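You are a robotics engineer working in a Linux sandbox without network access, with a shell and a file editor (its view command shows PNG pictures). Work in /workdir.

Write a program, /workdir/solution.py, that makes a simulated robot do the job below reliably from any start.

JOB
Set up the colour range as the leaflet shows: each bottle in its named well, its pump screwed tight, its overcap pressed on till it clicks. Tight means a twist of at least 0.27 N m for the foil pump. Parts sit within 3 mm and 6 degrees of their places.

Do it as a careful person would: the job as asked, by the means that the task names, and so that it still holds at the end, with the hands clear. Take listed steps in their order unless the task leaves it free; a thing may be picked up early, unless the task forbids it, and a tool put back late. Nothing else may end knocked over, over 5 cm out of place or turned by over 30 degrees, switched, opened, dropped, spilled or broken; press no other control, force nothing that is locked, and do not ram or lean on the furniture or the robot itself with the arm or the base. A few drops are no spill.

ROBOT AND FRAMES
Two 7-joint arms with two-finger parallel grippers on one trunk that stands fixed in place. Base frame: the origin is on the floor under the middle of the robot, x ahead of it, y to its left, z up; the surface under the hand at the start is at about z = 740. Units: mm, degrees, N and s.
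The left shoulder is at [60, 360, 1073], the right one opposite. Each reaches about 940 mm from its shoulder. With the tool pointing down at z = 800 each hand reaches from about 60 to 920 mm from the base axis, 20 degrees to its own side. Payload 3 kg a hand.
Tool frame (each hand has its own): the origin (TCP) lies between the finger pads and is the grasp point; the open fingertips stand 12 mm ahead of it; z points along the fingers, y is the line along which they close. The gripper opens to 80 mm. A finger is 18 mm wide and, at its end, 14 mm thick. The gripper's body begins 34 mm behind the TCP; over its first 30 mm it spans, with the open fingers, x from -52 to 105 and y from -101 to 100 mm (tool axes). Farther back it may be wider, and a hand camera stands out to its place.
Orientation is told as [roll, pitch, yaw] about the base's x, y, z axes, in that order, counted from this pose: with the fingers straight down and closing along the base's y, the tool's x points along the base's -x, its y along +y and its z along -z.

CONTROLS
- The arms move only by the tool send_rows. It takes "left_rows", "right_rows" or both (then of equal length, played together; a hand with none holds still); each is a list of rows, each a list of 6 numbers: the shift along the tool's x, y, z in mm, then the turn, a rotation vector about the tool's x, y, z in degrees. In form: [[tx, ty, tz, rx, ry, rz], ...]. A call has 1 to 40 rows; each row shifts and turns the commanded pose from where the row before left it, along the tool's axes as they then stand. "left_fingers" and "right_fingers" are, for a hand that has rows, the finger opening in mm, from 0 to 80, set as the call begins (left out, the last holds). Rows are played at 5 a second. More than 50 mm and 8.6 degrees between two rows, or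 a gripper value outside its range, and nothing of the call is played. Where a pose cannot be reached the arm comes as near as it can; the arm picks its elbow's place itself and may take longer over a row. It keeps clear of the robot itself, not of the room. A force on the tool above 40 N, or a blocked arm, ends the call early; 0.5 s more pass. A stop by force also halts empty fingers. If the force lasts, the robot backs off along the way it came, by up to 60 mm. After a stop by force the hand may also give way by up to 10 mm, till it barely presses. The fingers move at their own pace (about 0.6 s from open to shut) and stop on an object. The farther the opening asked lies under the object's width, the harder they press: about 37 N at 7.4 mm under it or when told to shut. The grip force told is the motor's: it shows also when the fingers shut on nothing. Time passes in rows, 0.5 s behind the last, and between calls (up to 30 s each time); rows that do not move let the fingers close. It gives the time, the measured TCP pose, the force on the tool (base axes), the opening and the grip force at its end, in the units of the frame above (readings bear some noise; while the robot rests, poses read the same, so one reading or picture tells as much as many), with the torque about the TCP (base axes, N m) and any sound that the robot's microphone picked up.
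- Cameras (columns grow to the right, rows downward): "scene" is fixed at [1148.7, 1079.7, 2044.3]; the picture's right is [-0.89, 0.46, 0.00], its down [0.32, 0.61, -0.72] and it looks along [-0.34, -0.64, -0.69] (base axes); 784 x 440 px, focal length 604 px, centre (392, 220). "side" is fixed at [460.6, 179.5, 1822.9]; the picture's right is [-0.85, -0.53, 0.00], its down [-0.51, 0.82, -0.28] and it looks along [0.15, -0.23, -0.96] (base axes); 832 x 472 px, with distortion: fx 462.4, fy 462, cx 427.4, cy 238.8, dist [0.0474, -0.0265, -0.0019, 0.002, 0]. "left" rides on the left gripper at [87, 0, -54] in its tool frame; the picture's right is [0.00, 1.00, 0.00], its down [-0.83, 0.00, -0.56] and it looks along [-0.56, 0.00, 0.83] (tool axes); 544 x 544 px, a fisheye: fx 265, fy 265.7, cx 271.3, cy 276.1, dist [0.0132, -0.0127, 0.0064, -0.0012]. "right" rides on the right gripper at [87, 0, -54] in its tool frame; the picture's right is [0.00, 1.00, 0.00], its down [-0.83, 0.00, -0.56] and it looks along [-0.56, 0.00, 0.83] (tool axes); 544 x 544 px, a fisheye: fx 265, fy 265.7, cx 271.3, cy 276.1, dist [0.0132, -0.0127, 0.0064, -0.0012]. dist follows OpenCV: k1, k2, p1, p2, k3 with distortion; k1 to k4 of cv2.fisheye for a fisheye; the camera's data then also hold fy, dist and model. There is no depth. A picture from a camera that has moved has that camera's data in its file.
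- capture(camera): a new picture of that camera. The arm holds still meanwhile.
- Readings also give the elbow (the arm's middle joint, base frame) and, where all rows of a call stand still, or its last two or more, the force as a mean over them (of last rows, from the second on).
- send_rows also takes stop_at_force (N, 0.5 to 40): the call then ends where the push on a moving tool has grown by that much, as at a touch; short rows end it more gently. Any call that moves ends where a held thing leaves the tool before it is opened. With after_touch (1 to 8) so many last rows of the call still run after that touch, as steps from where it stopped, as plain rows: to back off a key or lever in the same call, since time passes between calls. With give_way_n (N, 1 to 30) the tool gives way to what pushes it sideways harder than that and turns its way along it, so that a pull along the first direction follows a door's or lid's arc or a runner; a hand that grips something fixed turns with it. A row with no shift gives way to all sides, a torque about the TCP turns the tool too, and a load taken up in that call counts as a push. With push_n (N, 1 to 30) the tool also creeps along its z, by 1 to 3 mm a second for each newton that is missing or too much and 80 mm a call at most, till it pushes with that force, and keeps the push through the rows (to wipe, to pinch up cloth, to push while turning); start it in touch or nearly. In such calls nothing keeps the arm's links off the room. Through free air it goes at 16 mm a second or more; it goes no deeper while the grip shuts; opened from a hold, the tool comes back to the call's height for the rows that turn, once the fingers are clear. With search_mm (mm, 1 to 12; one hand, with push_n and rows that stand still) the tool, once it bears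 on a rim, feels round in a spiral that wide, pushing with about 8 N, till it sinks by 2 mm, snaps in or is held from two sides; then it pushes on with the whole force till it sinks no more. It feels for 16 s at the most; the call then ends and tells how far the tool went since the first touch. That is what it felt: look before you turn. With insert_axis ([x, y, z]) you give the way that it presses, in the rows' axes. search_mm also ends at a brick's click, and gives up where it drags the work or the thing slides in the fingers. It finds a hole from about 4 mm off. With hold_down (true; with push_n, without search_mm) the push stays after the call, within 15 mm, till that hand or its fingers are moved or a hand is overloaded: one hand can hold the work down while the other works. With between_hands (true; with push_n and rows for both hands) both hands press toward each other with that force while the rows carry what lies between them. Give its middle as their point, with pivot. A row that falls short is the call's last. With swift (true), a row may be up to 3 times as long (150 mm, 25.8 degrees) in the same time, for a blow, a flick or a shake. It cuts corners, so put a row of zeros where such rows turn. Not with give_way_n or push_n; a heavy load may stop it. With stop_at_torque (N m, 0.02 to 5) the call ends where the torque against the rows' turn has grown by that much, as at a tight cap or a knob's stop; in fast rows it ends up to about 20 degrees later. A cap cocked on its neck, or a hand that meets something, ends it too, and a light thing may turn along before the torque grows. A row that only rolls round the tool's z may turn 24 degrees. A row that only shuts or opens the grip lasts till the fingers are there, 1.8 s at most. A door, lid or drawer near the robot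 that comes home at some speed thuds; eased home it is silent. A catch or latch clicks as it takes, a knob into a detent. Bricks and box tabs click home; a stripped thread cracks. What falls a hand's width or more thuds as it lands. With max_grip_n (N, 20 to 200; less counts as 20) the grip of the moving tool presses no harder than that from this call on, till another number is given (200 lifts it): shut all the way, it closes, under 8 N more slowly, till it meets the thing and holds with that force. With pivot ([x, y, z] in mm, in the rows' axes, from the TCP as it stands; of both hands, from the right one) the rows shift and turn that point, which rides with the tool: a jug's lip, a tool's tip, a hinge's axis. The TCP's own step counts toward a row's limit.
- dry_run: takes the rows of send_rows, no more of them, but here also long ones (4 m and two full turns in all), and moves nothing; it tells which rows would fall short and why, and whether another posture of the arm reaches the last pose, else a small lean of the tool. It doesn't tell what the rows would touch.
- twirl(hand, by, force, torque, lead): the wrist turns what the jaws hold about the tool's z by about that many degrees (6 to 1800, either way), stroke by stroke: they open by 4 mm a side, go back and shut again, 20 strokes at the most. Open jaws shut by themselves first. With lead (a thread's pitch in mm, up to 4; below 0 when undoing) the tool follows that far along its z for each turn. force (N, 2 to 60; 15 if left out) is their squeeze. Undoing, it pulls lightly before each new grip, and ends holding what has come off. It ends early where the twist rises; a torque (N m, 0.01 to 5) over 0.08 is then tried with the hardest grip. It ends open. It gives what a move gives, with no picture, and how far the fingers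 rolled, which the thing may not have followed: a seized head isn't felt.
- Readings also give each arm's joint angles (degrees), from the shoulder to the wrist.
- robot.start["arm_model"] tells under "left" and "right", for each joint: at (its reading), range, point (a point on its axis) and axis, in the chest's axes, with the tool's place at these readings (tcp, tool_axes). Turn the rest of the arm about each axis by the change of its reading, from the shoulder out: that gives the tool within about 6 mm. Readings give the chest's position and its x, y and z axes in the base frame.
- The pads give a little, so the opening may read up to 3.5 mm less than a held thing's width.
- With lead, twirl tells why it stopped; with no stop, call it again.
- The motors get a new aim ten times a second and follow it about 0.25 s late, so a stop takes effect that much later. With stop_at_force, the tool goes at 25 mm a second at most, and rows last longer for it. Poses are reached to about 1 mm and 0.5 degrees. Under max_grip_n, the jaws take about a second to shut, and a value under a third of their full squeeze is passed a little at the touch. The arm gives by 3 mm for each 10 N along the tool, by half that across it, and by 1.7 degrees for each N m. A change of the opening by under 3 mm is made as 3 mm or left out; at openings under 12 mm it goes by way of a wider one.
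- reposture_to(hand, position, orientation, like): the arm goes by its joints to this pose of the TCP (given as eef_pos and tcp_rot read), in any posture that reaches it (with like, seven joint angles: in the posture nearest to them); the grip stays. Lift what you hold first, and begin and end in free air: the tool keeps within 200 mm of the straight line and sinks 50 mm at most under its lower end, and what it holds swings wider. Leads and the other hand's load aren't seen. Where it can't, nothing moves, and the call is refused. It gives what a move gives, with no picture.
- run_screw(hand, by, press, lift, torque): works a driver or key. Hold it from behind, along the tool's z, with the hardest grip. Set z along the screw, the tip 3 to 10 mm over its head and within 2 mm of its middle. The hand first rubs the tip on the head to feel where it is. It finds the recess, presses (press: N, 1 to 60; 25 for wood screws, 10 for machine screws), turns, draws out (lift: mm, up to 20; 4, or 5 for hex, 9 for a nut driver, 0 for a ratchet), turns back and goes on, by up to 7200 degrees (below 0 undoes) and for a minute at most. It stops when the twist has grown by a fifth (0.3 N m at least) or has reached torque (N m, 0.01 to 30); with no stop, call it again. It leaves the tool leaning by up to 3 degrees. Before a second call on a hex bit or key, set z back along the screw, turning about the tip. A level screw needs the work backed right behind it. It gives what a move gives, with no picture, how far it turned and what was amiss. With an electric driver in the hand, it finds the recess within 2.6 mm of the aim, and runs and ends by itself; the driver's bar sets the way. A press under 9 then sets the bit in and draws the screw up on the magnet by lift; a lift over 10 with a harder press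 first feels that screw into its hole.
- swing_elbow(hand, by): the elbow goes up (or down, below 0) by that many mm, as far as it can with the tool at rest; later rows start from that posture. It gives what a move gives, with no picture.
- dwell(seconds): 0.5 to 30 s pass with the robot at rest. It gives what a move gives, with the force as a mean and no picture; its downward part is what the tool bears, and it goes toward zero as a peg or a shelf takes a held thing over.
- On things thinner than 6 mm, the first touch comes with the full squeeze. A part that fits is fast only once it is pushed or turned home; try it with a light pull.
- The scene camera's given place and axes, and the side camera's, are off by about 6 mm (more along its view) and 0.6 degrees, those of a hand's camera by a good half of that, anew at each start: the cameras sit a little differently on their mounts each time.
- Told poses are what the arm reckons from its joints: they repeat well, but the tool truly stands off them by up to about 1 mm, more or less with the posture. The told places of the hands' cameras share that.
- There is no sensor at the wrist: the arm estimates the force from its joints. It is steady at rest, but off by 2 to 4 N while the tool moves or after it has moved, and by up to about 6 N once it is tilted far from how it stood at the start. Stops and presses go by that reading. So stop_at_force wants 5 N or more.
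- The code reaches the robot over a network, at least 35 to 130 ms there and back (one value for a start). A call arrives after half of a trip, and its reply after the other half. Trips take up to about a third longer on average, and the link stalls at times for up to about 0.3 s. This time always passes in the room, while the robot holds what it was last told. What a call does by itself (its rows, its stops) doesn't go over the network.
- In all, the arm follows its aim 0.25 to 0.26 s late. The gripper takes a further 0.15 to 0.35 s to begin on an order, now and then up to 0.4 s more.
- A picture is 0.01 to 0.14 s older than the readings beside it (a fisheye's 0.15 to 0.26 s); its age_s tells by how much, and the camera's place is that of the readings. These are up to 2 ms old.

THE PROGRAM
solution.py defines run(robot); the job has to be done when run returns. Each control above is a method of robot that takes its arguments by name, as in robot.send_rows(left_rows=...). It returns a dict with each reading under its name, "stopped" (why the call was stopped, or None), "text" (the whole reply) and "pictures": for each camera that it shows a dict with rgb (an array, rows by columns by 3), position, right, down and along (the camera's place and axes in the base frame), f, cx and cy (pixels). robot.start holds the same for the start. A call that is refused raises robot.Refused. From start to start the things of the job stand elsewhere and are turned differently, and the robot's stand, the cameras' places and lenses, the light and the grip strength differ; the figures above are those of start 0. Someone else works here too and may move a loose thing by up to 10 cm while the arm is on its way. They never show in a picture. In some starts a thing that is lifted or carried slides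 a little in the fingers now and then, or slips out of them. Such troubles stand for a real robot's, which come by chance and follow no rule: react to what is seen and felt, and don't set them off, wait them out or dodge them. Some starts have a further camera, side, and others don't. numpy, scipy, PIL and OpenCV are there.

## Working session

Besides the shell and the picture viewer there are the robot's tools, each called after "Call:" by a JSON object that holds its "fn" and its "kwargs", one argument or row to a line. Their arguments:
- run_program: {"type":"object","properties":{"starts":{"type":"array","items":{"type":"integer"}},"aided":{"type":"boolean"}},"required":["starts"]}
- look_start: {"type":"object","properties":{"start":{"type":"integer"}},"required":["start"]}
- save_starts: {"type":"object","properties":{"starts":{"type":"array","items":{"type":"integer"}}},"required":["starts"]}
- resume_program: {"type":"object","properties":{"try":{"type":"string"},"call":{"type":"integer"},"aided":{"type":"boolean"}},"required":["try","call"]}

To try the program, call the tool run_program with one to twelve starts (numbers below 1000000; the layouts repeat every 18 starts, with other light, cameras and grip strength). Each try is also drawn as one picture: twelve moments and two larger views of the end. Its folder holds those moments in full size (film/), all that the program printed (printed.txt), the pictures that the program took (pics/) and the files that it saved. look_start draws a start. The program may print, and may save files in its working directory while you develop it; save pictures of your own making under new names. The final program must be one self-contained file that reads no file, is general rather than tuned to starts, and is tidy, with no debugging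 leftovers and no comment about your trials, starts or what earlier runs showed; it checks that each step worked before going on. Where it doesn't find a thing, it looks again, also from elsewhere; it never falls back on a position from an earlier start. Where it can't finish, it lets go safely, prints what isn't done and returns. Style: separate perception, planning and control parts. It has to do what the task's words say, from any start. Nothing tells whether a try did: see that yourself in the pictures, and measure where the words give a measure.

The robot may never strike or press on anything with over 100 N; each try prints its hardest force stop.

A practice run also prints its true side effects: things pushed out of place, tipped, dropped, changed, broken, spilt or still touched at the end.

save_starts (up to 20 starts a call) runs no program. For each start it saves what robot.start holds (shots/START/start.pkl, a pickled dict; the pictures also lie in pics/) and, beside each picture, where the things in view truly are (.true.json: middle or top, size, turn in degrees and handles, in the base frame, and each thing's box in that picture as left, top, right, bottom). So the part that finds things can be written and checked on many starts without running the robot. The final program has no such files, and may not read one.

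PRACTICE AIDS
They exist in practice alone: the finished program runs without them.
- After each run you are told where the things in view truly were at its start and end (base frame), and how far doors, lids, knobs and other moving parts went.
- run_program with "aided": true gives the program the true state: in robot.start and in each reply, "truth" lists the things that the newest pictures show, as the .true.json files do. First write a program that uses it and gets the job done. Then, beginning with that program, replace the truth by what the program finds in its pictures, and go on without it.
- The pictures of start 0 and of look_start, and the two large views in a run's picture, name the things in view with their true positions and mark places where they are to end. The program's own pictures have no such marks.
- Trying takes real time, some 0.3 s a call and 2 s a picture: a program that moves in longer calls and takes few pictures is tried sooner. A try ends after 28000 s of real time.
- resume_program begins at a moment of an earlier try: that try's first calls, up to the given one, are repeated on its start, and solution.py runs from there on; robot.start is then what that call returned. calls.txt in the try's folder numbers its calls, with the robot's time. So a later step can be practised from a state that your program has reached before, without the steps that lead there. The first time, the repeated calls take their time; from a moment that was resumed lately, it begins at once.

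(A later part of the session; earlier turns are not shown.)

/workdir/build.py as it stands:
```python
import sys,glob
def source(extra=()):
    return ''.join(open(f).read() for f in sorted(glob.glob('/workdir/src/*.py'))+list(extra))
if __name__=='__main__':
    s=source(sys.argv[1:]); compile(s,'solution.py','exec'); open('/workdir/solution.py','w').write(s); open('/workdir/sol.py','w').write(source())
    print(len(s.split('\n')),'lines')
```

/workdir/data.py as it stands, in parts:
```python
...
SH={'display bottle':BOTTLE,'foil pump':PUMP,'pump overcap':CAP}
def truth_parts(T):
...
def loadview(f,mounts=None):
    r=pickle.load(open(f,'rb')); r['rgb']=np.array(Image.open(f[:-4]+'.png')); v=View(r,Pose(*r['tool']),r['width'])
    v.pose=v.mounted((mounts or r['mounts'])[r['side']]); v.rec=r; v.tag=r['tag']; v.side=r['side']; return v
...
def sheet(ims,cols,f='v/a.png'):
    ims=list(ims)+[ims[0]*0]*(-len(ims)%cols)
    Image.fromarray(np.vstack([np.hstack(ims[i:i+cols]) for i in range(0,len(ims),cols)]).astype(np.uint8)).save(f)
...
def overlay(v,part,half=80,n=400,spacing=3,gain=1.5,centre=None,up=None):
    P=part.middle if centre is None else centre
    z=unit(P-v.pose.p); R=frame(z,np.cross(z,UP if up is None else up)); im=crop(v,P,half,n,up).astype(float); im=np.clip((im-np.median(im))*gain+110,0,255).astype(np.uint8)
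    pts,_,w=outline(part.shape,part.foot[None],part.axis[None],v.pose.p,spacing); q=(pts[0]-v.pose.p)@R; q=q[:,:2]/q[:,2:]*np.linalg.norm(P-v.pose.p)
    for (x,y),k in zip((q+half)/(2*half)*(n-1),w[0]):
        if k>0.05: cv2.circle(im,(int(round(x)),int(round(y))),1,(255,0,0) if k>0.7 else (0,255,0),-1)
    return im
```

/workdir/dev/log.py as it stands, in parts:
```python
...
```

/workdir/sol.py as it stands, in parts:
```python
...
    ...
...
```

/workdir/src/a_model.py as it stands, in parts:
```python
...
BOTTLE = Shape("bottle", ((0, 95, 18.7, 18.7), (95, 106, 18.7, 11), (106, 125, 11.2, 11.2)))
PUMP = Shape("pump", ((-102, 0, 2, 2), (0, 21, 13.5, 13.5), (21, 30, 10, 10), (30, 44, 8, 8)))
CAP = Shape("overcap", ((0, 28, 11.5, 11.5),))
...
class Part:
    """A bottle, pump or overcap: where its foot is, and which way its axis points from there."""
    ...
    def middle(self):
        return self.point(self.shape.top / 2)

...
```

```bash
        view = View(hand.picture(), hand.pose, hand.width)
        view.pose = view.mounted(self.mounts[hand.side])
        return view

    def look(self, wish, sides=SIDES, subject=None):
        """A view from about the wished place, by the hand that can best take it; None if none can."""
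        arms = self.arms
        relief, blinds = arms.relief(), arms.relief(without=[subject])
        stops = [arms.planner.viewpoint(hand.side, relief, blinds, wish, hand.joints, hand.load, hand.width)
                 for hand in map(arms.hands.get, sides)]
        stop = min(filter(None, stops), key=lambda stop: stop.cost + 4 * (stop.side != arms.active), default=None)
        if stop is None:
            return None
        hand = arms.go_above(stop)
        if np.linalg.norm(hand.pose.p - stop.pose.p) > 5:
            hand.move(stop.pose, Hand.CAREFUL + 3)
        return self.view(hand)

    def looks(self, wishes, sides=SIDES, subject=None):
        return list(filter(None, (self.look(wish, sides, subject) for wish in wishes)))

    def tour(self, side, spots, swing=0.0):
        """Views by one hand; the right one takes them mirrored."""
        station, sign = self.world.station, 1 if side == "left" else -1
        return self.looks([Wish(station.outer(np.array(target) * [1, sign, 1]),
                                bearing(station.R[:, 0]) + sign * (azimuth + swing), elevation, distance)
                           for target, azimuth, elevation, distance in spots], [side])

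    def find_station(self):
        """Finds the station roughly, in the first pictures or else in new ones from over the table."""
        arms = self.arms
        views = [View(picture, arms.hands[name].pose if name in SIDES else None)
                 for name, picture in arms.link.robot.start["pictures"].items()]
        station = locate_station(views)
        for hand, _ in itertools.product(arms.hands.values(), range(3)):
            if station is None:
                hand.move(Pose(hand.pose.p + 15 * UP, hand.pose.R @ turn([0, 1, 0], 12.0)))
                views.append(self.view(hand))
                station = locate_station(views)
        if station is None:
            raise Stuck("the plinth with the wells is not to be seen")
        arms.world = World(station)

    def survey(self):
        """Measures the station and the cameras' mounts, and finds the leaflet and the parts."""
        self.find_station()
        near = {"right": self.tour("right", self.PLINTH_VIEWS)}
        wide = {"right": self.tour("right", self.RACK_VIEWS)}
        near["left"] = self.tour("left", self.PLINTH_VIEWS)
        wide["left"] = self.tour("left", self.NEAR_VIEWS + self.FAR_VIEWS)
        station, self.mounts, misfits = calibrate(self.world.station, near)
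        if np.median(misfits) > 0.8:
            raise Trouble("the plinth's edges do not fit the pictures")
        for side in SIDES:
            for view in near[side] + wide[side]:
                view.pose = view.mounted(self.mounts[side])
        views = near["right"] + wide["right"] + near["left"] + wide["left"]
        self.arms.world = world = World(station)
        world.leaflet = locate_leaflet(station, near["right"][::2] + near["left"][::2] + wide["left"][::5])
        self.white = white_point(world, views)
        for slot in station.outer(RACK_SLOTS):
            pump, quality = refit(Part(PUMP, slot), wide["right"], 3.0)
            if quality > self.STILL_THERE:
                world.loose.append(pump)
        for shape in (BOTTLE, CAP):
            self.note(shape, views, self.USUAL_AREA)
        self.recent = views

    def note(self, shape, views, area):
        """Adds to the world as many of the missing parts of that shape as the views surely show."""
        world = self.world
        for lying in (shape is not BOTTLE, shape is BOTTLE):
            sure = self.SURE[shape][lying]
            if world.missing(shape) and np.isfinite(sure):
                for part, quality in find_parts(world, shape, lying, views, area, world.missing(shape)):
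                    if quality > sure:
                        part.oriented = shape is not CAP or not lying
                        part.tints = tint_misfit(part, views, self.white) if shape is BOTTLE else None
                        world.loose.append(part)
        name_bottles(world)

    def search(self, shape, near=None):
        """Looks for the missing parts of a shape: round the place where one went missing, then everywhere."""
        station = self.world.station
        if near is not None and self.world.missing(shape):
            x, y, _ = np.clip(station.inner(near), [-170, -600, 0], [120, 600, 0])
            views = self.looks(Wish(station.outer([x, y, MAT.top] + 45 * heading(azimuth)), azimuth, 68, 300)
                               for azimuth in (90.0, 160.0, 200.0, 270.0))
            self.note(shape, views, Box(x - 170, x + 170, y - 170, y + 170, 0))
        views = []
        for swing in (0, 35):
            for side in SIDES:
                if self.world.missing(shape):
                    views += self.tour(side, self.PLINTH_VIEWS[1:4] + self.NEAR_VIEWS[1:] + self.FAR_VIEWS, swing)
                    self.note(shape, views, self.WHOLE_AREA)

    def confirm(self, part, views, reach=6.0):
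        """Corrects a loose part's place by the views. If it is not there, it counts as missing."""
        fitted, quality = refit(part, views, reach)
        if quality < self.STILL_THERE:
            self.world.loose.remove(part)
            raise Gone(part)
        part.move_to(fitted)

    def orient(self, cap):
        """Looks at a lying overcap from both ends, till it is plain which one is open."""
        views = []
        for swing, elevation in ((0, 70), (22, 66), (-22, 74), (8, 62)):
            views += self.looks((Wish(cap.middle, bearing(cap.axis) + end + swing, elevation, 165) for end in (0, 180)),
                                subject=cap)
            self.confirm(cap, views)
            vote = foot_is_open(cap, views)
            if abs(vote) > 0.32 / len(views):
                break
        if vote < 0:
            cap.turn_round()
        cap.oriented = True
EOF
cat > src/e3_skills.py <<'EOF'


class Skills:
    """What one hand does with one part, each step checked by sight or by feel."""
    STANDOFF = 30.0
    # Where else to try, in mm from the aim, when a part catches on a rim.
    OFFSETS = np.vstack([np.zeros(3), 1.5 * heading(np.arange(0.0, 360, 90)), 3.0 * heading(np.arange(45.0, 405, 60))])
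    SCREW_PUSH, CAP_PUSH = 32.0, 32.0
    THREAD_TURN, TIGHT_TWIST = 500.0, 0.3

    def __init__(self, arms, eyes):
        self.arms, self.eyes = arms, eyes

    @property
    def world(self):
        return self.arms.world

    def pick(self, transfer):
        """Takes the part in the planned grip, after a look from above and another from close by."""
        part, grip, fit = transfer.part, transfer.grip, FITS[transfer.part.shape]
        hand = self.arms.go_above(transfer.pick, fit.opening)
        views = [self.eyes.view(hand)]
        self.eyes.confirm(part, views)
        hand.move(aligned(transfer.pick.pose, grip.held, part).raised(self.STANDOFF))
        views.append(self.eyes.view(hand))
        self.eyes.confirm(part, views[1:], 3.0)
        pose = aligned(transfer.pick.pose, grip.held, part)
        hand.settle_at(pose.raised(self.STANDOFF))
        if hand.sink(pose.p[2], 5.0) > 2:
            raise Trouble(f"the fingers met something on their way to the {part}")
        hand.shut(fit.squeeze)
        if not -3.5 < hand.width - grip.width < 2:
            raise Trouble(f"the fingers did not close well on the {part}")
        held = part.seen_from(hand.pose)
        if abs(grip.held.axis[1]) < 0.5:
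            held.foot, held.axis = held.foot * [1, 0, 1], unit(held.axis * [1, 0, 1])
        self.world.loose.remove(part)
        self.world.carried.append(held)
        hand.load = held
        hand.move(hand.pose.raised(20 - part.shape.bottom * (not part.lying)))
        return hand

    def bring_over(self, hand, goal, below=None):
        """Carries the load to just over the goal; `below` is the part that is to bear it. Tells the pose to end in."""
        relief = self.arms.relief(without=[below] * (goal.shape is CAP))
        stop = Handling(self.arms.planner, self.world).put(hand.side, hand.load, goal, relief, hand.joints)
        if stop is None:
            raise Trouble(f"the {hand.side} hand cannot put the {hand.load} down as it holds it")
        self.arms.go_above(stop)
        return stop.pose

    def put_down(self, hand, goal):
        """Sets the load down at a free spot."""
        pose = self.bring_over(hand, goal)
        self.eyes.view(hand)
        hand.move(aligned(pose, hand.load, goal).raised(15))
        hand.sink(aligned(pose, hand.load, goal).p[2] - 4)
        part = self.release(hand)
        (part.foot,), (part.axis,) = resting(self.world, part.shape, goal.lying, np.array([[*part.middle[:2], bearing(part.axis)]]))
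        self.world.loose.append(part)
        self.leave(hand)

    def release(self, hand):
        """Opens the fingers; tells where the part then is."""
        part = hand.load.carried_by(hand.pose)
        hand.open(FITS[part.shape].opening)
        self.world.carried.clear()
        return part

    def leave(self, hand):
        hand.move(hand.pose.raised(45))

    def measure(self, well, views):
        """Corrects the place of what stands in a well, and tells how certain it is."""
        top = well.parts[-1]
        fitted, quality = refit(top, views, 3.0)
        if quality > Eyes.STILL_THERE:
            for part in well.parts:
                part.foot = part.foot + (fitted.foot - top.foot)
        return quality

    def insert(self, hand, well):
        """Lowers the load into its seat at the well. It is still held afterwards."""
        shape = hand.load.shape
        entry = {BOTTLE: -WELL_FLOOR, PUMP: BOTTLE.top - PUMP_SEATED - PUMP.bottom, CAP: PUMP.top - CAP_RESTING}[shape]
        pose = self.bring_over(hand, well.seat(shape), well.parts[-1] if well.parts else None)
        views = [self.eyes.view(hand)]
        hand.move(aligned(pose, hand.load, well.seat(shape)).raised(entry + 12))
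        views.append(self.eyes.view(hand))
        if well.parts:
            self.measure(well, views)
        pose = aligned(pose, hand.load, well.seat(shape))
        above = entry + 12
        for offset in self.OFFSETS:
            hand.settle_at(pose.shifted(offset).raised(above))
            short = hand.sink(pose.p[2] - 2.5, 4.0) - 2.5
            if short < 2.5:
                return
            above = short + 2.5
            hand.shift(2.5 * UP)
        raise Trouble(f"the {hand.load} does not go into its place at the {well.name} well")

    def let_stand(self, hand, well):
        """Lets go of a part that sits in its seat, and looks whether it stays there."""
        seat, part = well.seat(hand.load.shape), self.release(hand)
        part.move_to(seat)
        well.parts.append(part)
        self.leave(hand)
        if self.measure(well, [self.eyes.view(hand)]) < Eyes.STILL_THERE:
            well.parts.pop()
            raise Gone(part)

    def stand_over(self, well, height, opening, without):
        """Brings an upright hand over a well, free to roll as far as its wrist goes. Tells the hand and its pose."""
        relief, place = self.arms.relief(without), well.parts[-1].foot * [1, 1, 0] + height * UP
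        stops = [self.arms.planner.upright(side, place, relief, opening) for side in SIDES]
        stop = min(filter(None, stops), key=lambda stop: stop.cost + 1.5 * (stop.side != self.arms.active), default=None)
        if stop is None:
            raise Stuck(f"no hand can stand upright over the {well.name} well")
        return self.arms.go_above(stop, opening), stop.pose

    def screw(self, well):
        """Screws the pump down stroke by stroke. The push keeps the bottle from turning till the pump is tight."""
        bottle, pump = well.parts
        fit, along = FITS[PUMP], -side_grip(PUMP, 0).held.foot @ side_grip(PUMP, 0).held.axis
        hand, pose = self.stand_over(well, pump.foot[2] + along, fit.opening, [pump])
        chain, turned = self.arms.planner.chains[hand.side], 0.0
        self.measure(well, [self.eyes.view(hand)])
        hand.move(Pose(pump.point(along + 20), pose.R))
        while not well.tight:
            if turned > 4 * self.THREAD_TURN:
                raise Trouble(f"the pump at the {well.name} well does not come tight")
            pump.foot[2] = bottle.foot[2] + np.interp(turned, [0, 540], [PUMP_SEATED, PUMP_TIGHT])
            hand.settle_at(Pose(pump.foot * [1, 1, 0] + hand.pose.p[2] * UP, pose.R))
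            if abs(hand.sink(pump.foot[2] + along)) > 2:
                raise Trouble(f"the fingers met something at the {well.name} well")
            hand.shut()
            if not -3.5 < hand.width - fit.width < 2:
                raise Trouble(f"the fingers did not close well on the pump at the {well.name} well")
            idle, lowest = hand.push, hand.pose.p[2] - 8
            room = math.degrees(hand.joints[6] - chain.low[6]) - 5
            hand.bear_down(well.floor, idle + self.SCREW_PUSH, lowest)
            if turned > self.THREAD_TURN:
                well.tight = bool(hand.roll(40, 5, stop_at_torque=self.TIGHT_TWIST))
                room = 90 if well.tight else room - 40
            for _ in range(3):
                hand.bear_down(well.floor, idle + self.SCREW_PUSH, lowest)
                hand.roll(room / 3, 15)
            turned += room
            hand.ease()
            upright = frame(-UP, hand.pose.R[:, 0])
            hand.settle_at(Pose(well.floor * [1, 1, 0] + (hand.pose.p[2] + 0.5) * UP, upright))
            hand.open(fit.opening)
            bottle.foot[:2] = pump.foot[:2] = well.floor[:2]
            if not well.tight:
                hand.play([[0, 0, 0, 0, 0, -room / 14]] * 14)
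                pose = Pose(pose.p, frame(-UP, hand.pose.R[:, 0]))
        self.leave(hand)
        self.measure(well, [self.eyes.view(hand)])

    def press(self, well):
        """Presses the overcap with the shut fingers till it clicks."""
        cap = well.parts[-1]
        height = cap.foot[2] + CAP.top + FINGER_AHEAD
        hand, pose = self.stand_over(well, height, 0.0, [cap])
        hand.move(pose.raised(10))
        hand.settle_at(pose.raised(10))
        idle, snaps = hand.push, self.arms.link.snaps
        if abs(hand.sink(height - 6) - 6) > 3.5:
            raise Trouble(f"the overcap at the {well.name} well is not at its height")
        for push in np.linspace(0.4, 1, 4) * self.CAP_PUSH:
            if self.arms.link.snaps == snaps:
                hand.bear_down(cap.foot, idle + push, height - 9)
        hand.ease()
        well.clicked = self.arms.link.snaps > snaps
        self.leave(hand)
        if not well.clicked:
            raise Trouble(f"the overcap at the {well.name} well did not click")
        cap.foot[2] = well.parts[1].foot[2] + CAP_CLICKED
EOF
cat > src/e4_job.py <<'EOF'


class Job:
    """The order of the work, and what to do when a step goes wrong."""
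    TRIES = 5
    EASY, BLOCKED = 12.0, 9.0   # costs: of a transfer that needs no better one, and of a grip that is too cramped

    def __init__(self, robot):
        self.arms = Arms(robot)
        self.eyes = Eyes(self.arms)
        self.skills = Skills(self.arms, self.eyes)
        self.last_seen = {}

    @property
    def world(self):
        return self.arms.world

    @property
    def handling(self):
        return Handling(self.arms.planner, self.world)

    def work(self):
        self.eyes.survey()
        wells = self.world.wells
        self.stage(self.stand_bottle, wells, lambda well: not well.has(BOTTLE))
        self.stage(self.fit_pump, wells, lambda well: well.has(BOTTLE) and not well.tight)
        self.stage(self.fit_cap, wells[::-1], lambda well: well.tight and not well.clicked)

    def stage(self, step, wells, is_due):
        """Does a step at each well that is due for it; where it fails, the others go first."""
        tries = dict.fromkeys(wells, 0)
        while due := [well for well in wells if is_due(well) and tries[well] < self.TRIES]:
            well = min(due, key=tries.get)
            tries[well] += 1
            try:
                step(well)
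            except Trouble as trouble:
                print(f"{trouble}; trying anew")
                self.recover(trouble)

    def recover(self, trouble):
        """Frees the hand, and notes where a part went missing."""
        if isinstance(trouble, Gone):
            self.last_seen[trouble.part.shape] = trouble.part.middle
        hand = self.arms.hands[self.arms.active]
        if hand.load is not None and not hand.squeezing:
            self.last_seen[hand.load.shape] = hand.load.carried_by(hand.pose).middle
            self.skills.release(hand)
        hand.ease()
        if hand.load is None and hand.squeezing:
            hand.open(hand.width + 12)
        self.arms.rise(hand)

    def loose(self, shape):
        """The loose parts of a shape, after a search for those that are missing."""
        self.eyes.search(shape, self.last_seen.pop(shape, None))
        return self.world.all_loose(shape)

    def final_relief(self, without=None):
        """The table as it will be when the last overcap is fetched."""
        finished = [part for well in self.world.wells for part in well.finished()]
        return Relief(self.world, finished + [cap for cap in self.world.all_loose(CAP) if cap is not without])

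    def lay_aside(self, part, goal, shun=()):
        """Moves a part to a free spot from which it can be brought to the goal. Tells whether there was a way."""
        now = self.arms.relief(without=[part])
        later = self.final_relief(part) if part.shape is CAP else now
        transfer = self.handling.detour(part, goal, now, later, self.goal_relief(goal), shun)
        if transfer:
            self.skills.put_down(self.skills.pick(transfer), transfer.goal)
        return transfer is not None

    def goal_relief(self, goal):
        return self.arms.relief(without=[part for part in self.world.parts
                                         if part.shape is not BOTTLE and part.distance(goal.foot) < 8])

    def fetch(self, choose, well, shape):
        """Picks up one of the parts that `choose` gives, in a grip in which it can be put into its seat at the well."""
        goal = well.seat(shape)
        for spare in (2, 1, 0):
            parts = choose()
            if not parts:
                raise Trouble(f"no {shape.name} is found for the {well.name} well")
            reliefs = {part: self.arms.relief(without=[part]) for part in parts}
            best = cheapest(self.handling.transfer(part, [goal], reliefs[part], self.goal_relief(goal)) for part in parts)
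            if best and (best.cost < self.EASY or spare < 2):
                return self.skills.pick(best)
            part = min(parts, key=lambda part: self.handling.pick_cost(part, reliefs[part]))
            if not spare or not self.lay_aside(part, goal):
                break
        raise Trouble(f"no {shape.name} can be brought to the {well.name} well")

    def rescue_caps(self, well):
        """Moves those overcaps that could no longer be reached once this well and the others are filled."""
        for cap in self.loose(CAP):
            if cap.distance(well.floor) < 200 and \
                    self.handling.pick_cost(cap, self.final_relief(cap)) > self.BLOCKED:
                if not cap.oriented:
                    self.eyes.orient(cap)
                goal = self.world.wells[2].finished()[2]
                while not self.lay_aside(cap, goal):
                    bottle = min(self.world.all_loose(BOTTLE), key=lambda bottle: bottle.distance(cap.middle), default=None)
                    if bottle is None or bottle.distance(cap.middle) > 140 or \
                            not self.lay_aside(bottle, self.world.wells[WELL_NAMES.index(bottle.colour)].seat(BOTTLE), [cap]):
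                        break

    def stand_bottle(self, well):
        self.loose(BOTTLE)
        self.rescue_caps(well)
        hand = self.fetch(lambda: [bottle for bottle in self.loose(BOTTLE) if bottle.colour == well.name], well, BOTTLE)
        self.skills.insert(hand, well)
        self.skills.let_stand(hand, well)

    def fit_pump(self, well):
        if not well.has(PUMP):
            hand = self.fetch(lambda: self.loose(PUMP)[:2], well, PUMP)
            self.skills.insert(hand, well)
            self.skills.let_stand(hand, well)
        self.skills.screw(well)

    def oriented_caps(self):
        for cap in self.loose(CAP):
            if not cap.oriented:
                self.eyes.orient(cap)
        return self.world.all_loose(CAP)

    def fit_cap(self, well):
        if not well.has(CAP):
            hand, snaps = self.fetch(self.oriented_caps, well, CAP), self.arms.link.snaps
            self.skills.insert(hand, well)
            self.skills.let_stand(hand, well)
            well.clicked = self.arms.link.snaps > snaps
        if not well.clicked:
            self.skills.press(well)

    def finish(self):
        for side in SIDES:
            self.arms.park(side)


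def run(robot):
    job = Job(robot)
    job.work()
    job.finish()
EOF
rm src/e_job.py
python - <<'EOF'
def sub(f,a,b,n=1):
    s=open(f).read(); assert s.count(a)>=1,(f,a); open(f,'w').write(s.replace(a,b) if n==0 else s.replace(a,b,n))
sub('/workdir/src/a_model.py','''class Stuck(Exception):''','''class Gone(Trouble):
    """A part is not where it should be."""

    def __init__(self, part):
        super().__init__(f"the {part} is not where it was")
        self.part = part


class Stuck(Exception):''')
sub('/workdir/src/c1_plan.py','''    def viewpoint(self''','''    def upright(self, side, place, relief, opening):
        """An upright pose at the place, with the wrist wound back as far as it goes; or None."""
        chain = self.chains[side]
        poses = Pose(np.tile(place, (24, 1)), frame(-UP, heading(np.arange(24) * 15.0)))
        cost, q = self.rate(side, poses, relief, opening)
        if not np.isfinite(cost).any():
            return None
        index = int(cost.argmin())
        back = chain.high[6] - math.radians(8) - q[index, 6]
        pose = Pose(place, poses.R[index] @ turn(UP, -math.degrees(back)))
        return Stop(side, pose, q[index] + back * np.eye(7)[6], cost[index])

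    def viewpoint(self''')
EOF
cat > dev/log.py <<'EOF'


# ---------------- development aids (not part of the final file)
import pickle, json, time, traceback, builtins, functools
from PIL import Image
np.set_printoptions(precision=1, suppress=True, linewidth=220)
def log(*a):
    with open('log.txt', 'a') as f: f.write(' '.join(str(x) for x in a) + '\n')
DEV = {'n': 0, 'calls': 0, 'truth': None, 'stack': []}
SH = {'display bottle': BOTTLE, 'foil pump': PUMP, 'pump overcap': CAP}
def r1(x): return np.round(np.asarray(x, float), 1).tolist()
def near_truth(point, shape=None, T=None):
    T = [t for t in (T or DEV['truth'] or []) if t['name'] in SH and shape in (None, SH[t['name']])]
    return min(T, key=lambda t: np.linalg.norm(np.array(t['centre']) - point), default=None)
def centre(part): return part.point((part.shape.top + part.shape.bottom) / 2 - 7 * (part.shape is PUMP))
def versus(part):
    t = near_truth(centre(part), part.shape)
    return '' if t is None else f"true-err {r1(centre(part) - t['centre'])} tilt {t['tilt']} yaw {t['yaw']}"
_call = Link.call
def _logged(self, control, **kw):
    r = _call(self, control, **kw); DEV['calls'] += 1
    DEV['truth'] = r.get('truth') or DEV['truth']
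    side = kw.get('hand') or ('left' if 'left_rows' in kw else 'right' if 'right_rows' in kw else None)
    known = ('time', 'left_', 'right_', 'chest', 'left j', 'right j')
    extra = [x[:150] for x in r['text'].split('\n') if x and not x.startswith(known)]
    if side:
        opts = {k.split('_')[-1]: v for k, v in kw.items() if not k.endswith('rows') and k not in ('hand', 'position', 'orientation', 'like')}
        hand = DEV['job'].arms.hands[side]; more = ''
        if hand.load is not None: more = versus(hand.load.carried_by(hand.pose))
        elif 'screw' in DEV['stack'] and DEV['truth']:
            p, b = near_truth(hand.pose.p - 55 * UP, PUMP), near_truth(hand.pose.p - 65 * UP, BOTTLE)
            if p and b: more = f"pump {p['centre']} bottle {b['centre'][:2]} yaw {b['yaw']} tilt {b['tilt']} rel {(b['yaw'] - p['yaw']) % 360}"
        log('  ', DEV['calls'], side[0], control if control != 'send_rows' else len(kw[side + '_rows']), opts or '', 't', r['time'], 'p', r[side + '_eef_pos'], 'r', np.array(r[side + '_tcp_rot']).round(), 'q7', round(r[side + '_joint angles'][6]),
            'F', r[side + '_ft_force'], 'Tz', r[side + '_torque'][2], 'w', r[side + '_width'], 'g', r[side + '_grip_force'], more, extra or '')
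    elif extra: log('  ', DEV['calls'], control, extra)
    return r
Link.call = _logged
def _saved(self):
    self.rest(); r = self.link.robot.capture(camera=self.side); p = r['pictures'][self.side]; DEV['n'] += 1; DEV['calls'] += 1
    DEV['truth'] = r.get('truth') or DEV['truth']; job = DEV['job']
    rec = {k: v for k, v in p.items() if k != 'rgb'}
    rec.update(side=self.side, tool=tuple(self.pose), width=self.width, truth=DEV['truth'], mounts=job.eyes.mounts, station=job.world and tuple(job.world.station),
               load=self.load and (self.load.shape.name, self.load.foot, self.load.axis), tag=tuple(DEV['stack']), call=DEV['calls'],
               parts=job.world and [(q.shape.name, q.foot.copy(), q.axis.copy(), q.colour) for q in job.world.parts])
    pickle.dump(rec, open(f"v{DEV['n']:03d}.pkl", 'wb')); Image.fromarray(p['rgb']).save(f"v{DEV['n']:03d}.png")
    log('   pic', DEV['n'], self.side)
    return p
Hand.picture = _saved
_can = Hand.can_follow
def _can_logged(self, path, last):
    ok = _can(self, path, last); DEV['calls'] += 1
    if not ok: log('   dry run falls short', self.side, r1(last.p))
    return ok
Hand.can_follow = _can_logged
def brief(x):
    if isinstance(x, Part): return f"{x}@{r1(x.middle)}ax{np.round(x.axis, 2).tolist()}"
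    if isinstance(x, Transfer):
        g = x.grip.held; return f"T({brief(x.part)} -> {r1(x.goal.middle)} {x.pick.side} phi {np.degrees(np.arctan2(g.axis[0], -g.axis[2])) if abs(g.axis[1]) < .5 else 999:.0f} cost {x.cost:.1f})"
    if isinstance(x, Well): return x.name
    if isinstance(x, Shape): return x.name
    if isinstance(x, Exception): return repr(x)
    return ''
def traced(cls, *names):
    for name in names:
        def wrap(f, name=name):
            @functools.wraps(f)
            def g(self, *a, **k):
                log('>' * (len(DEV['stack']) + 1), name, *filter(None, map(brief, a))); DEV['stack'].append(name)
                try: return f(self, *a, **k)
                finally: DEV['stack'].pop()
            return g
        setattr(cls, name, wrap(getattr(cls, name)))
traced(Job, 'stand_bottle', 'fit_pump', 'fit_cap', 'lay_aside', 'recover')
traced(Skills, 'pick', 'put_down', 'insert', 'let_stand', 'screw', 'press')
traced(Eyes, 'survey', 'orient')
_refit = refit
def refit(part, views, reach=5.0):
    f, q = _refit(part, views, reach); log('   refit', brief(f), 'moved', r1(f.middle - part.middle), 'q %.2f' % q, versus(f)); return f, q
_find = find_parts
def find_parts(world, shape, lying, views, area, most):
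    found = _find(world, shape, lying, views, area, most + 2); log('   find', shape.name, lying, len(views), [(r1(p.middle[:2]), round(float(q), 2)) for p, q in found]); return found[:most]
_open = foot_is_open
def foot_is_open(cap, views):
    v = _open(cap, views); t = near_truth(cap.middle, CAP)
    log('   vote %.2f' % v, len(views), '' if t is None else 'truth says %+d' % -np.sign(heading(t['yaw']) @ cap.axis)); return v
def print(*a): builtins.print(*a); log('!!', *a)
_init = Job.__init__
def _init_logged(self, robot): DEV['job'] = self; DEV['truth'] = robot.start.get('truth'); _init(self, robot)
Job.__init__ = _init_logged
_run = run
def run(robot):
    t0 = time.time()
    try: _run(robot)
    except Exception: log(traceback.format_exc()); builtins.print('crashed', traceback.format_exc()[-300:])
    log('end; real', round(time.time() - t0), 'pics', DEV['n'], 'calls', DEV['calls'])
EOF
python build.py dev/log.py && python -c "import sol" && python -m pyflakes sol.py 2>/dev/null | head
```

```text
1948 lines
```

```bash
cd /workdir && ls src dev && wc -l src/*.py | tail -1 && python build.py dev/log.py && python -c "import sol; print('ok')"
```

```text
dev:
log.py
survey.py
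tr.py

src:
a_model.py
b1_view.py
b2_parts.py
b3_leaflet.py
b4_looks.py
c1_plan.py
c2_grips.py
d_control.py
e1_crew.py
e2_eyes.py
e3_skills.py
e4_job.py
 1852 total
1948 lines
ok
```

Call:
{"fn": "run_program", "kwargs": {
  "starts": [7],
  "aided": true
}}

```text
start 7: the program ran to its end; ended at 6133 s after 4463 calls; force stops 1, the hardest at 40 N; side effects: none; picture: runs/020_start7/film.png
truly, at the start (base frame, mm): display bottle middle [478.0, 131.0, 812.0], turned -11.0 degrees; display bottle middle [699.0, 346.0, 812.0], turned -84.0 degrees; display bottle middle [504.0, 276.0, 812.0], turned 12.0 degrees; display bottle middle [481.0, 68.0, 812.0], turned -154.0 degrees; display bottle middle [547.0, 397.0, 812.0], turned 66.0 degrees; foil pump middle [487.0, -226.0, 829.0], turned -90.0 degrees; pump overcap middle [425.0, 87.0, 761.0], turned 25.0 degrees; foil pump middle [487.0, -276.0, 829.0], turned -90.0 degrees; pump overcap middle [691.0, 135.0, 761.0], turned -172.0 degrees; foil pump middle [487.0, -326.0, 829.0], turned -90.0 degrees; pump overcap middle [645.0, 197.0, 761.0], turned -85.0 degrees; foil pump middle [487.0, -376.0, 829.0], turned -90.0 degrees; pump overcap middle [447.0, 9.0, 761.0], turned -64.0 degrees; foil pump middle [487.0, -426.0, 829.0], turned -90.0 degrees; pump overcap middle [474.0, -117.0, 761.0], turned 27.0 degrees; second foil pump head middle [487.0, -276.0, 901.0], slid to -0.0 (shut 0.0, open 5.0)
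truly, at the end (base frame, mm): display bottle middle [605.0, 97.0, 820.0], turned -26.0 degrees; display bottle middle [606.0, 34.0, 820.0], turned -117.0 degrees; display bottle middle [605.0, -30.0, 820.0], turned 12.0 degrees; display bottle middle [606.0, -94.0, 820.0], turned -152.0 degrees; display bottle middle [605.0, -158.0, 820.0], turned -38.0 degrees; foil pump middle [487.0, -226.0, 829.0], turned -90.0 degrees; pump overcap middle [425.0, 87.0, 761.0], turned 25.0 degrees; foil pump middle [487.0, -276.0, 829.0], turned -90.0 degrees; pump overcap middle [691.0, 135.0, 761.0], turned -172.0 degrees; foil pump middle [487.0, -326.0, 829.0], turned -90.0 degrees; pump overcap middle [645.0, 197.0, 761.0], turned -85.0 degrees; foil pump middle [487.0, -376.0, 829.0], turned -90.0 degrees; pump overcap middle [447.0, 9.0, 761.0], turned -64.0 degrees; foil pump middle [487.0, -426.0, 829.0], turned -90.0 degrees; pump overcap middle [474.0, -117.0, 761.0], turned 27.0 degrees; fifth foil pump head middle [487.0, -426.0, 901.0], slid to -0.0 (shut 0.0, open 5.0)
truly, parts that move: second foil pump head slides from 0 (shut) to 5 (open) mm: -0 at the start, -0 to -0 on the way, -0 at the end; first foil pump head slides from 0 (shut) to 5 (open) mm: -0 at the start, -0 to -0 on the way, -0 at the end; third foil pump head slides from 0 (shut) to 5 (open) mm: -0 at the start, -0 to -0 on the way, -0 at the end; fifth foil pump head slides from 0 (shut) to 5 (open) mm: -0 at the start, -0 to -0 on the way, -0 at the end; fourth foil pump head slides from 0 (shut) to 5 (open) mm: -0 at the start, -0 to -0 on the way, -0 at the end
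the pump is not where it was; trying anew
no pump is found for the white well; trying anew
no pump is found for the blue well; trying anew
no pump is found for the amber well; trying anew
no pump is found for the clear well; trying anew
no pump is found for the black well; trying anew
no pump is found for the white well; trying anew
no pump is found for the blue well; trying anew
no pump is found for the amber well; trying anew
no pump is found for the clear well; trying anew
no pump is found for the black well; trying anew
no pump is found for the white well; trying anew
no pump is found for the blue well; trying anew
no pump is found for the amber well; trying anew
no pump is found for the clear well; trying anew
no pump is found for the black well; trying anew
no pump is found for the white well; trying anew
no pump is found for the blue well; trying anew
no pump is found for the amber well; trying anew
no pump is found for the clear well; trying anew
no pump is found for the black well; trying anew
no pump is found for the white well; trying anew
no pump is found for the blue well; trying anew
no pump is found for the amber well; trying anew
no pump is found for the clear well; trying anew
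```

```bash
cd /workdir && tail -1 runs/020_start7/log.txt && grep -n -E "^>|refit|find|vote|!!" runs/020_start7/log.txt | cut -c1-230 | head -90; grep -n "stop" runs/020_start7/log.txt | cut -c1-330 | head -8
```

```text
end; real 5894 pics 1050 calls 4463
1:> survey
44:   refit pump@[486.5, -225.2, 887.0]ax[0.0, 0.0, 1.0] moved [-1.0, 1.2, 0.0] q 0.08 true-err [-0.5, 0.8, 0.0] tilt 0 yaw -90.0
45:   refit pump@[486.7, -275.2, 887.0]ax[0.0, 0.0, 1.0] moved [-0.9, 1.1, 0.0] q 0.10 true-err [-0.3, 0.8, 0.0] tilt 0 yaw -90.0
46:   refit pump@[486.9, -325.4, 887.0]ax[0.0, 0.0, 1.0] moved [-0.8, 0.9, 0.0] q 0.08 true-err [-0.1, 0.6, 0.0] tilt 0 yaw -90.0
47:   refit pump@[486.3, -375.1, 887.0]ax[0.0, 0.0, 1.0] moved [-1.5, 1.2, 0.0] q 0.07 true-err [-0.7, 0.9, 0.0] tilt 0 yaw -90.0
48:   refit pump@[486.1, -424.8, 887.0]ax[0.0, 0.0, 1.0] moved [-1.8, 1.6, 0.0] q 0.06 true-err [-0.9, 1.2, 0.0] tilt 0 yaw -90.0
49:   find bottle False 20 [([503.5, 276.2], 0.44), ([477.5, 130.7], 0.4), ([698.8, 346.6], 0.37), ([480.7, 67.7], 0.36), ([546.6, 397.2], 0.24), ([491.8, 97.1], 0.09), ([467.7, 281.9], 0.07)]
50:   find overcap True 20 [([644.4, 197.1], 0.45), ([473.9, -116.8], 0.41), ([446.7, 8.7], 0.31), ([689.9, 135.5], 0.31), ([424.7, 87.4], 0.29), ([599.7, 96.9], 0.1), ([599.8, 36.8], 0.1)]
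51:> stand_bottle black
52:>> pick T(black bottle@[477.5, 130.7, 812.5]ax[0.0, 0.0, 1.0] -> [604.2, 98.4, 820.5] right phi 0 cost 0.2)
56:   refit black bottle@[477.7, 132.2, 812.5]ax[0.0, 0.0, 1.0] moved [0.2, 1.6, 0.0] q 0.22 true-err [-0.3, 1.2, 0.5] tilt 0 yaw -11.0
59:   refit black bottle@[477.7, 132.3, 812.5]ax[0.0, 0.0, 1.0] moved [0.0, 0.1, 0.0] q 0.21 true-err [-0.3, 1.3, 0.5] tilt 0 yaw -11.0
66:>> insert black
77:>> let_stand black
81:   refit black bottle@[606.3, 101.6, 820.5]ax[0.0, 0.0, 1.0] moved [2.1, 3.2, 0.0] q 0.14 true-err [1.3, 4.6, 0.5] tilt 0 yaw -26.0
82:> stand_bottle white
83:>> pick T(white bottle@[698.8, 346.6, 812.5]ax[0.0, 0.0, 1.0] -> [604.3, 34.4, 820.5] left phi 0 cost 0.2)
88:   refit white bottle@[699.2, 346.4, 812.5]ax[0.0, 0.0, 1.0] moved [0.4, -0.3, 0.0] q 0.27 true-err [0.2, 0.4, 0.5] tilt 0 yaw -84.0
91:   refit white bottle@[699.0, 346.4, 812.5]ax[0.0, 0.0, 1.0] moved [-0.1, 0.0, 0.0] q 0.26 true-err [0.0, 0.4, 0.5] tilt 0 yaw -84.0
95:>> insert white
106:>> let_stand white
110:   refit white bottle@[606.3, 34.9, 820.5]ax[0.0, 0.0, 1.0] moved [2.0, 0.5, 0.0] q 0.20 true-err [0.3, 0.9, 0.5] tilt 0 yaw -117.0
111:> stand_bottle blue
112:>> pick T(blue bottle@[503.5, 276.2, 812.5]ax[0.0, 0.0, 1.0] -> [604.4, -29.6, 820.5] right phi -15 cost 0.6)
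117:   refit blue bottle@[501.3, 281.5, 812.5]ax[0.0, 0.0, 1.0] moved [-2.2, 5.3, 0.0] q 0.22 true-err [-2.7, 5.5, 0.5] tilt 0 yaw 12.0
120:   refit blue bottle@[501.5, 282.1, 812.5]ax[0.0, 0.0, 1.0] moved [0.2, 0.6, 0.0] q 0.26 true-err [-2.5, 6.1, 0.5] tilt 0 yaw 12.0
126:>> insert blue
137:>> let_stand blue
141:   refit blue bottle@[601.3, -23.6, 820.5]ax[0.0, 0.0, 1.0] moved [-3.1, 6.0, 0.0] q 0.17 true-err [-3.7, 6.4, 0.5] tilt 0 yaw 12.0
142:> stand_bottle amber
143:>> pick T(amber bottle@[480.7, 67.7, 812.5]ax[0.0, 0.0, 1.0] -> [604.6, -93.6, 820.5] right phi 0 cost 0.1)
147:   refit amber bottle@[481.0, 67.5, 812.5]ax[0.0, 0.0, 1.0] moved [0.2, -0.1, 0.0] q 0.13 true-err [-0.0, -0.5, 0.5] tilt 0 yaw -154.0
150:   refit amber bottle@[481.0, 69.2, 812.5]ax[0.0, 0.0, 1.0] moved [0.1, 1.7, 0.0] q 0.18 true-err [0.0, 1.2, 0.5] tilt 0 yaw -154.0
157:>> insert amber
168:>> let_stand amber
172:   refit amber bottle@[606.1, -90.4, 820.5]ax[0.0, 0.0, 1.0] moved [1.5, 3.2, 0.0] q 0.13 true-err [0.1, 3.6, 0.5] tilt 0 yaw -152.0
173:> stand_bottle clear
174:>> pick T(clear bottle@[546.6, 397.2, 812.5]ax[0.0, 0.0, 1.0] -> [604.7, -157.6, 820.5] left phi 0 cost 0.6)
179:   refit clear bottle@[548.3, 397.3, 812.5]ax[0.0, 0.0, 1.0] moved [1.7, 0.1, 0.0] q 0.19 true-err [1.3, 0.3, 0.5] tilt 0 yaw 66.0
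182:   refit clear bottle@[547.1, 397.8, 812.5]ax[0.0, 0.0, 1.0] moved [-1.2, 0.5, 0.0] q 0.18 true-err [0.1, 0.8, 0.5] tilt 0 yaw 66.0
189:>> insert clear
202:>> let_stand clear
207:   refit clear bottle@[608.0, -158.8, 820.5]ax[0.0, 0.0, 1.0] moved [3.3, -1.2, 0.0] q 0.11 true-err [3.0, -0.8, 0.5] tilt 0 yaw -38.0
208:> fit_pump black
240:   find pump True 10 [([553.8, -99.0], 0.07), ([877.7, 93.4], 0.06), ([736.8, 17.2], 0.04), ([735.8, -143.3], 0.04), ([390.8, -182.0], 0.04), ([464.5, 425.6], 0.01)]
272:   find pump True 20 [([553.1, -99.0], 0.06), ([476.8, -477.0], 0.05), ([546.2, 63.7], 0.05), ([747.8, -281.1], 0.04), ([377.0, 89.0], 0.04), ([660.0, -672.0], 0.0)]
304:   find pump True 30 [([553.6, -98.8], 0.06), ([476.8, -477.0], 0.05), ([748.2, -237.3], 0.05), ([552.9, 102.0], 0.05), ([377.4, -22.2], 0.04), ([358.5, 410.6], 0.03)]
336:   find pump True 40 [([553.1, -103.8], 0.05), ([552.5, 101.3], 0.05), ([358.5, 410.6], 0.03), ([701.7, -680.1], 0.02)]
337:>> pick T(pump@[486.7, -275.2, 887.0]ax[0.0, 0.0, 1.0] -> [606.3, 101.6, 893.5] left phi 15 cost 3.6)
342:   refit pump@[487.8, -275.9, 887.0]ax[0.0, 0.0, 1.0] moved [1.1, -0.7, 0.0] q 0.02 true-err [0.8, 0.1, 0.0] tilt 0 yaw -90.0
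343:!! the pump is not where it was; trying anew
344:> recover Gone('the pump is not where it was')
345:> fit_pump white
358:   find pump True 4 [([547.5, -36.5], 0.04), ([391.2, -495.7], 0.02), ([454.2, -220.9], 0.01), ([385.6, -212.7], 0.01), ([386.3, -106.4], 0.01), ([454.8, -418.1], 0.0)]
389:   find pump True 10 [([553.8, -99.2], 0.07), ([736.8, 17.7], 0.05), ([391.2, -182.6], 0.04), ([733.9, -144.7], 0.03), ([463.6, 424.5], 0.0), ([388.8, 69.2], -0.02)]
421:   find pump True 20 [([552.2, 46.6], 0.06), ([748.9, -270.8], 0.05), ([789.7, -668.6], 0.04), ([476.9, -470.3], 0.03), ([515.7, -680.0], 0.01), ([463.6, 424.5], 0.0)]
453:   find pump True 30 [([909.9, 105.3], 0.08), ([748.4, -270.8], 0.06), ([553.6, -100.2], 0.05), ([546.1, 91.6], 0.04), ([789.7, -668.6], 0.04), ([476.9, -470.3], 0.03)]
485:   find pump True 40 [([551.8, 45.4], 0.05), ([553.3, 103.2], 0.05), ([748.9, -302.2], 0.04), ([707.1, -675.2], 0.03)]
486:!! no pump is found for the white well; trying anew
487:> recover Trouble('no pump is found for the white well')
488:> fit_pump blue
520:   find pump True 10 [([554.6, -97.2], 0.07), ([740.8, 38.5], 0.05), ([735.6, -141.4], 0.04), ([391.0, -182.5], 0.03), ([465.1, 426.1], 0.01)]
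552:   find pump True 20 [([552.2, 52.5], 0.06), ([737.4, 41.2], 0.05), ([477.7, -470.3], 0.04), ([748.2, -288.6], 0.04), ([674.4, -665.8], 0.03), ([722.2, -351.2], 0.02)]
584:   find pump True 30 [([552.4, -30.2], 0.05), ([553.5, -100.0], 0.05), ([747.8, -278.8], 0.05), ([477.7, -470.3], 0.04), ([674.4, -665.8], 0.03)]
616:   find pump True 40 [([552.2, 45.3], 0.05), ([715.6, -680.1], 0.04), ([748.5, -301.8], 0.04), ([554.6, -675.7], 0.0)]
617:!! no pump is found for the blue well; trying anew
618:> recover Trouble('no pump is found for the blue well')
619:> fit_pump amber
651:   find pump True 10 [([553.8, -99.6], 0.07), ([737.2, 17.3], 0.06), ([736.7, -145.2], 0.04), ([721.3, 250.6], 0.03), ([521.9, 425.3], 0.01), ([465.0, 425.1], 0.0)]
683:   find pump True 20 [([553.6, -99.4], 0.06), ([545.8, 107.3], 0.05), ([788.8, -673.5], 0.04), ([752.6, -197.6], 0.03), ([476.2, -470.2], 0.02), ([721.7, -345.8], 0.02), ([514.3, -665.4], 0.01)]
715:   find pump True 30 [([552.9, -104.9], 0.06), ([737.5, 16.5], 0.05), ([752.9, -221.1], 0.05), ([788.8, -673.5], 0.04), ([377.4, -22.8], 0.04), ([545.8, 87.1], 0.04), ([528.2, -469.8], 0.02)]
747:   find pump True 40 [([552.0, 52.4], 0.05), ([748.5, -295.5], 0.05), ([784.5, -673.1], 0.04), ([622.1, -669.3], 0.0)]
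748:!! no pump is found for the amber well; trying anew
749:> recover Trouble('no pump is found for the amber well')
750:> fit_pump clear
782:   find pump True 10 [([553.8, -99.4], 0.06), ([879.9, 97.3], 0.06), ([737.4, 17.4], 0.05), ([752.8, -198.2], 0.02), ([521.8, 425.9], 0.02), ([465.0, 425.1], 0.0)]
814:   find pump True 20 [([552.1, 46.9], 0.05), ([747.9, -265.6], 0.05), ([722.0, -351.7], 0.02), ([497.1, -469.9], 0.02), ([784.9, -669.0], 0.01), ([470.2, -670.4], -0.01)]
846:   find pump True 30 [([881.8, 96.3], 0.09), ([747.8, -276.8], 0.05), ([552.3, -30.2], 0.05), ([553.1, -105.4], 0.05), ([359.0, 413.8], 0.03), ([755.9, 14.1], 0.02), ([497.1, -469.9], 0.02)]
878:   find pump True 40 [([376.3, 295.0], 0.07), ([552.8, 103.4], 0.05), ([552.7, -106.3], 0.05), ([748.7, -296.8], 0.04), ([723.8, -680.1], 0.04), ([359.0, 413.8], 0.03)]
879:!! no pump is found for the clear well; trying anew
880:> recover Trouble('no pump is found for the clear well')
881:> fit_pump black
913:   find pump True 10 [([553.8, -99.0], 0.07), ([752.2, -173.3], 0.04), ([736.9, 17.9], 0.04), ([721.2, 222.2], 0.03), ([775.2, 87.0], 0.02), ([464.0, 426.0], 0.01)]
945:   find pump True 20 [([552.0, 52.5], 0.06), ([748.2, -250.0], 0.05), ([478.6, -470.3], 0.03), ([783.6, -670.0], 0.02), ([721.8, -352.8], 0.02), ([464.0, 426.0], 0.01), ([764.1, -314.8], -0.0)]
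977:   find pump True 30 [([553.2, -99.1], 0.06), ([747.8, -289.9], 0.05), ([740.8, 37.7], 0.04), ([545.4, 91.2], 0.03), ([377.4, -22.7], 0.03), ([478.6, -470.3], 0.03), ([783.6, -670.0], 0.02)]
1009:   find pump True 40 [([552.5, 101.3], 0.05), ([553.1, -103.4], 0.05), ([748.5, -292.8], 0.04), ([723.0, -680.5], 0.04), ([788.5, -668.4], 0.02), ([430.0, -672.2], 0.0)]
1010:!! no pump is found for the black well; trying anew
1011:> recover Trouble('no pump is found for the black well')
1012:> fit_pump white
1044:   find pump True 10 [([880.1, 91.8], 0.07), ([554.2, -93.6], 0.06), ([741.0, 51.8], 0.05), ([393.0, -182.4], 0.04), ([752.1, -173.7], 0.03), ([530.4, -197.0], 0.03), ([501.5, 423.7], 0.01)]
187:   224 l 5 {'n': 200.0, 'fingers': 0.0} t 282.3 p [546.8, 397.7, 869.1] r [ 0. -0. 60.] q7 51 F [2.2, 1.2, 2.2] Tz 0.02 w 22.4 g 43.1  ['stops so far: 1, the hardest at 40 N', 'stopped in row 2 (left hand): the force on the tool passed its limit at 40 N (the readings are from after the stop); the commanded pose is now the me
188:   225 l 2  t 283.3 p [546.7, 397.6, 889.2] r [ 0. -0. 60.] q7 53 F [1.0, 2.9, -0.2] Tz 0.02 w 22.4 g 43.7 true-err [0.8, 0.8, -0.4] tilt 0 yaw 67.0 ['stops so far: 1, the hardest at 40 N']
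190:   227 l 7  t 285.4 p [547.4, 398.3, 1034.0] r [ 0. -0. 60.] q7 58 F [0.0, -0.1, 1.3] Tz 0.09 w 22.4 g 43.1 true-err [0.4, 1.5, 0.4] tilt 0 yaw 67.0 ['stops so far: 1, the hardest at 40 N']
191:   228 l 19  t 289.7 p [604.6, -157.5, 1033.7] r [  0.  -0. -45.] q7 2 F [2.0, 1.2, 1.4] Tz -0.03 w 22.4 g 43.2 true-err [1.0, -0.5, 0.1] tilt 0 yaw -38.0 ['stops so far: 1, the hardest at 40 N']
192:   229 dwell ['stops so far: 1, the hardest at 40 N']
194:   231 l 11  t 293.7 p [604.4, -157.7, 906.5] r [ -0.  -0. -45.] q7 1 F [1.7, 1.2, 1.0] Tz 0.11 w 22.4 g 43.0 true-err [0.4, -1.1, -0.1] tilt 0 yaw -39.0 ['stops so far: 1, the hardest at 40 N']
195:   232 dwell ['stops so far: 1, the hardest at 40 N']
197:   234 l 3  t 296.2 p [604.1, -157.7, 906.5] r [  0.  -0. -45.] q7 2 F [1.5, 1.2, 1.4] Tz 0.15 w 22.4 g 42.5 true-err [0.4, -0.7, -0.1] tilt 0 yaw -38.0 ['stops so far: 1, the hardest at 40 N']
```

```bash
cd /workdir && python - <<'EOF'
import glob,os
for f in glob.glob('runs/020_start7/v*.p*'):
    n=int(os.path.basename(f)[1:].split('.')[0])
    if n>110: os.remove(f)
EOF
rm -rf runs/020_start7/pics; du -sh runs; df -h /workdir | tail -1
cat >> data.py <<'EOF'
def tparts(T):
    """true parts; axis from tilt/yaw only for upright or lying ones"""
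    out=[]
    for t in T:
        shape=SH.get(t['name'])
        if shape is None: continue
        c=np.array(t['centre'],float); z=t['foot_top_z']
        if t['tilt']<20:
            foot=np.array([c[0],c[1],c[2]+{BOTTLE:-62,PUMP:36,CAP:-14}[shape]]); p=Part(shape,foot)
        else: p=truth_parts([t])[0]
        p.t=t; out.append(p)
    return out
def views(d,nums): return [loadview(f'{d}/v{n:03d}.pkl') for n in nums]
def nearest(v,shape,P=None):
    P=v.tool.p if P is None else P
    return min((p for p in tparts(v.rec['truth']) if p.shape is shape),key=lambda p:np.linalg.norm(p.middle[:2]-P[:2]))
EOF
grep -n "pic " runs/020_start7/log.txt | sed -n '21,46p' | tr '\n' ' '; sed -n '337,342p' runs/020_start7/log.txt | cut -c1-120
python - <<'EOF'
import sys; sys.path.insert(0,'/workdir')
from data import *
d='runs/020_start7'; ims=[]
for v in views(d,[21,22,25,31,32,35,36,37]):
    p=nearest(v,BOTTLE); ims.append(overlay(v,p,half=70,n=400,gain=1.3))
sheet(ims,4)
EOF
```

```text
1.1G	runs
/dev/vda        252G  2.6G   79G   4% /
55:   pic 21 right 58:   pic 22 right 69:   pic 23 right 71:   pic 24 right 80:   pic 25 right 87:   pic 26 left 90:   pic 27 left 98:   pic 28 left 100:   pic 29 left 109:   pic 30 left 116:   pic 31 right 119:   pic 32 right 129:   pic 33 right 131:   pic 34 right 140:   pic 35 right 146:   pic 36 right 149:   pic 37 right 160:   pic 38 right 162:   pic 39 right 171:   pic 40 right 178:   pic 41 left 181:   pic 42 left 193:   pic 43 left 196:   pic 44 left 206:   pic 45 left 212:   pic 46 left >> pick T(pump@[486.7, -275.2, 887.0]ax[0.0, 0.0, 1.0] -> [606.3, 101.6, 893.5] left phi 15 cost 3.6)
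   411 r 15  t 520.7 p [329.3, -428.2, 1191.6] r [-0.  0. -0.] q7 11 F [-2.4, 2.1, -1.4] Tz 0.12 w 42.1 g 0.1  ['stops s
   413 l 31 {'fingers': 41.0} t 527.7 p [487.2, -275.6, 948.4] r [ -0.  16. 165.] q7 -139 F [1.3, 1.9, 0.1] Tz -0.07 w 4
   414 dwell ['stops so far: 1, the hardest at 40 N']
   pic 86 left
   refit pump@[487.8, -275.9, 887.0]ax[0.0, 0.0, 1.0] moved [1.1, -0.7, 0.0] q 0.02 true-err [0.8, 0.1, 0.0] tilt 0 yaw 
```

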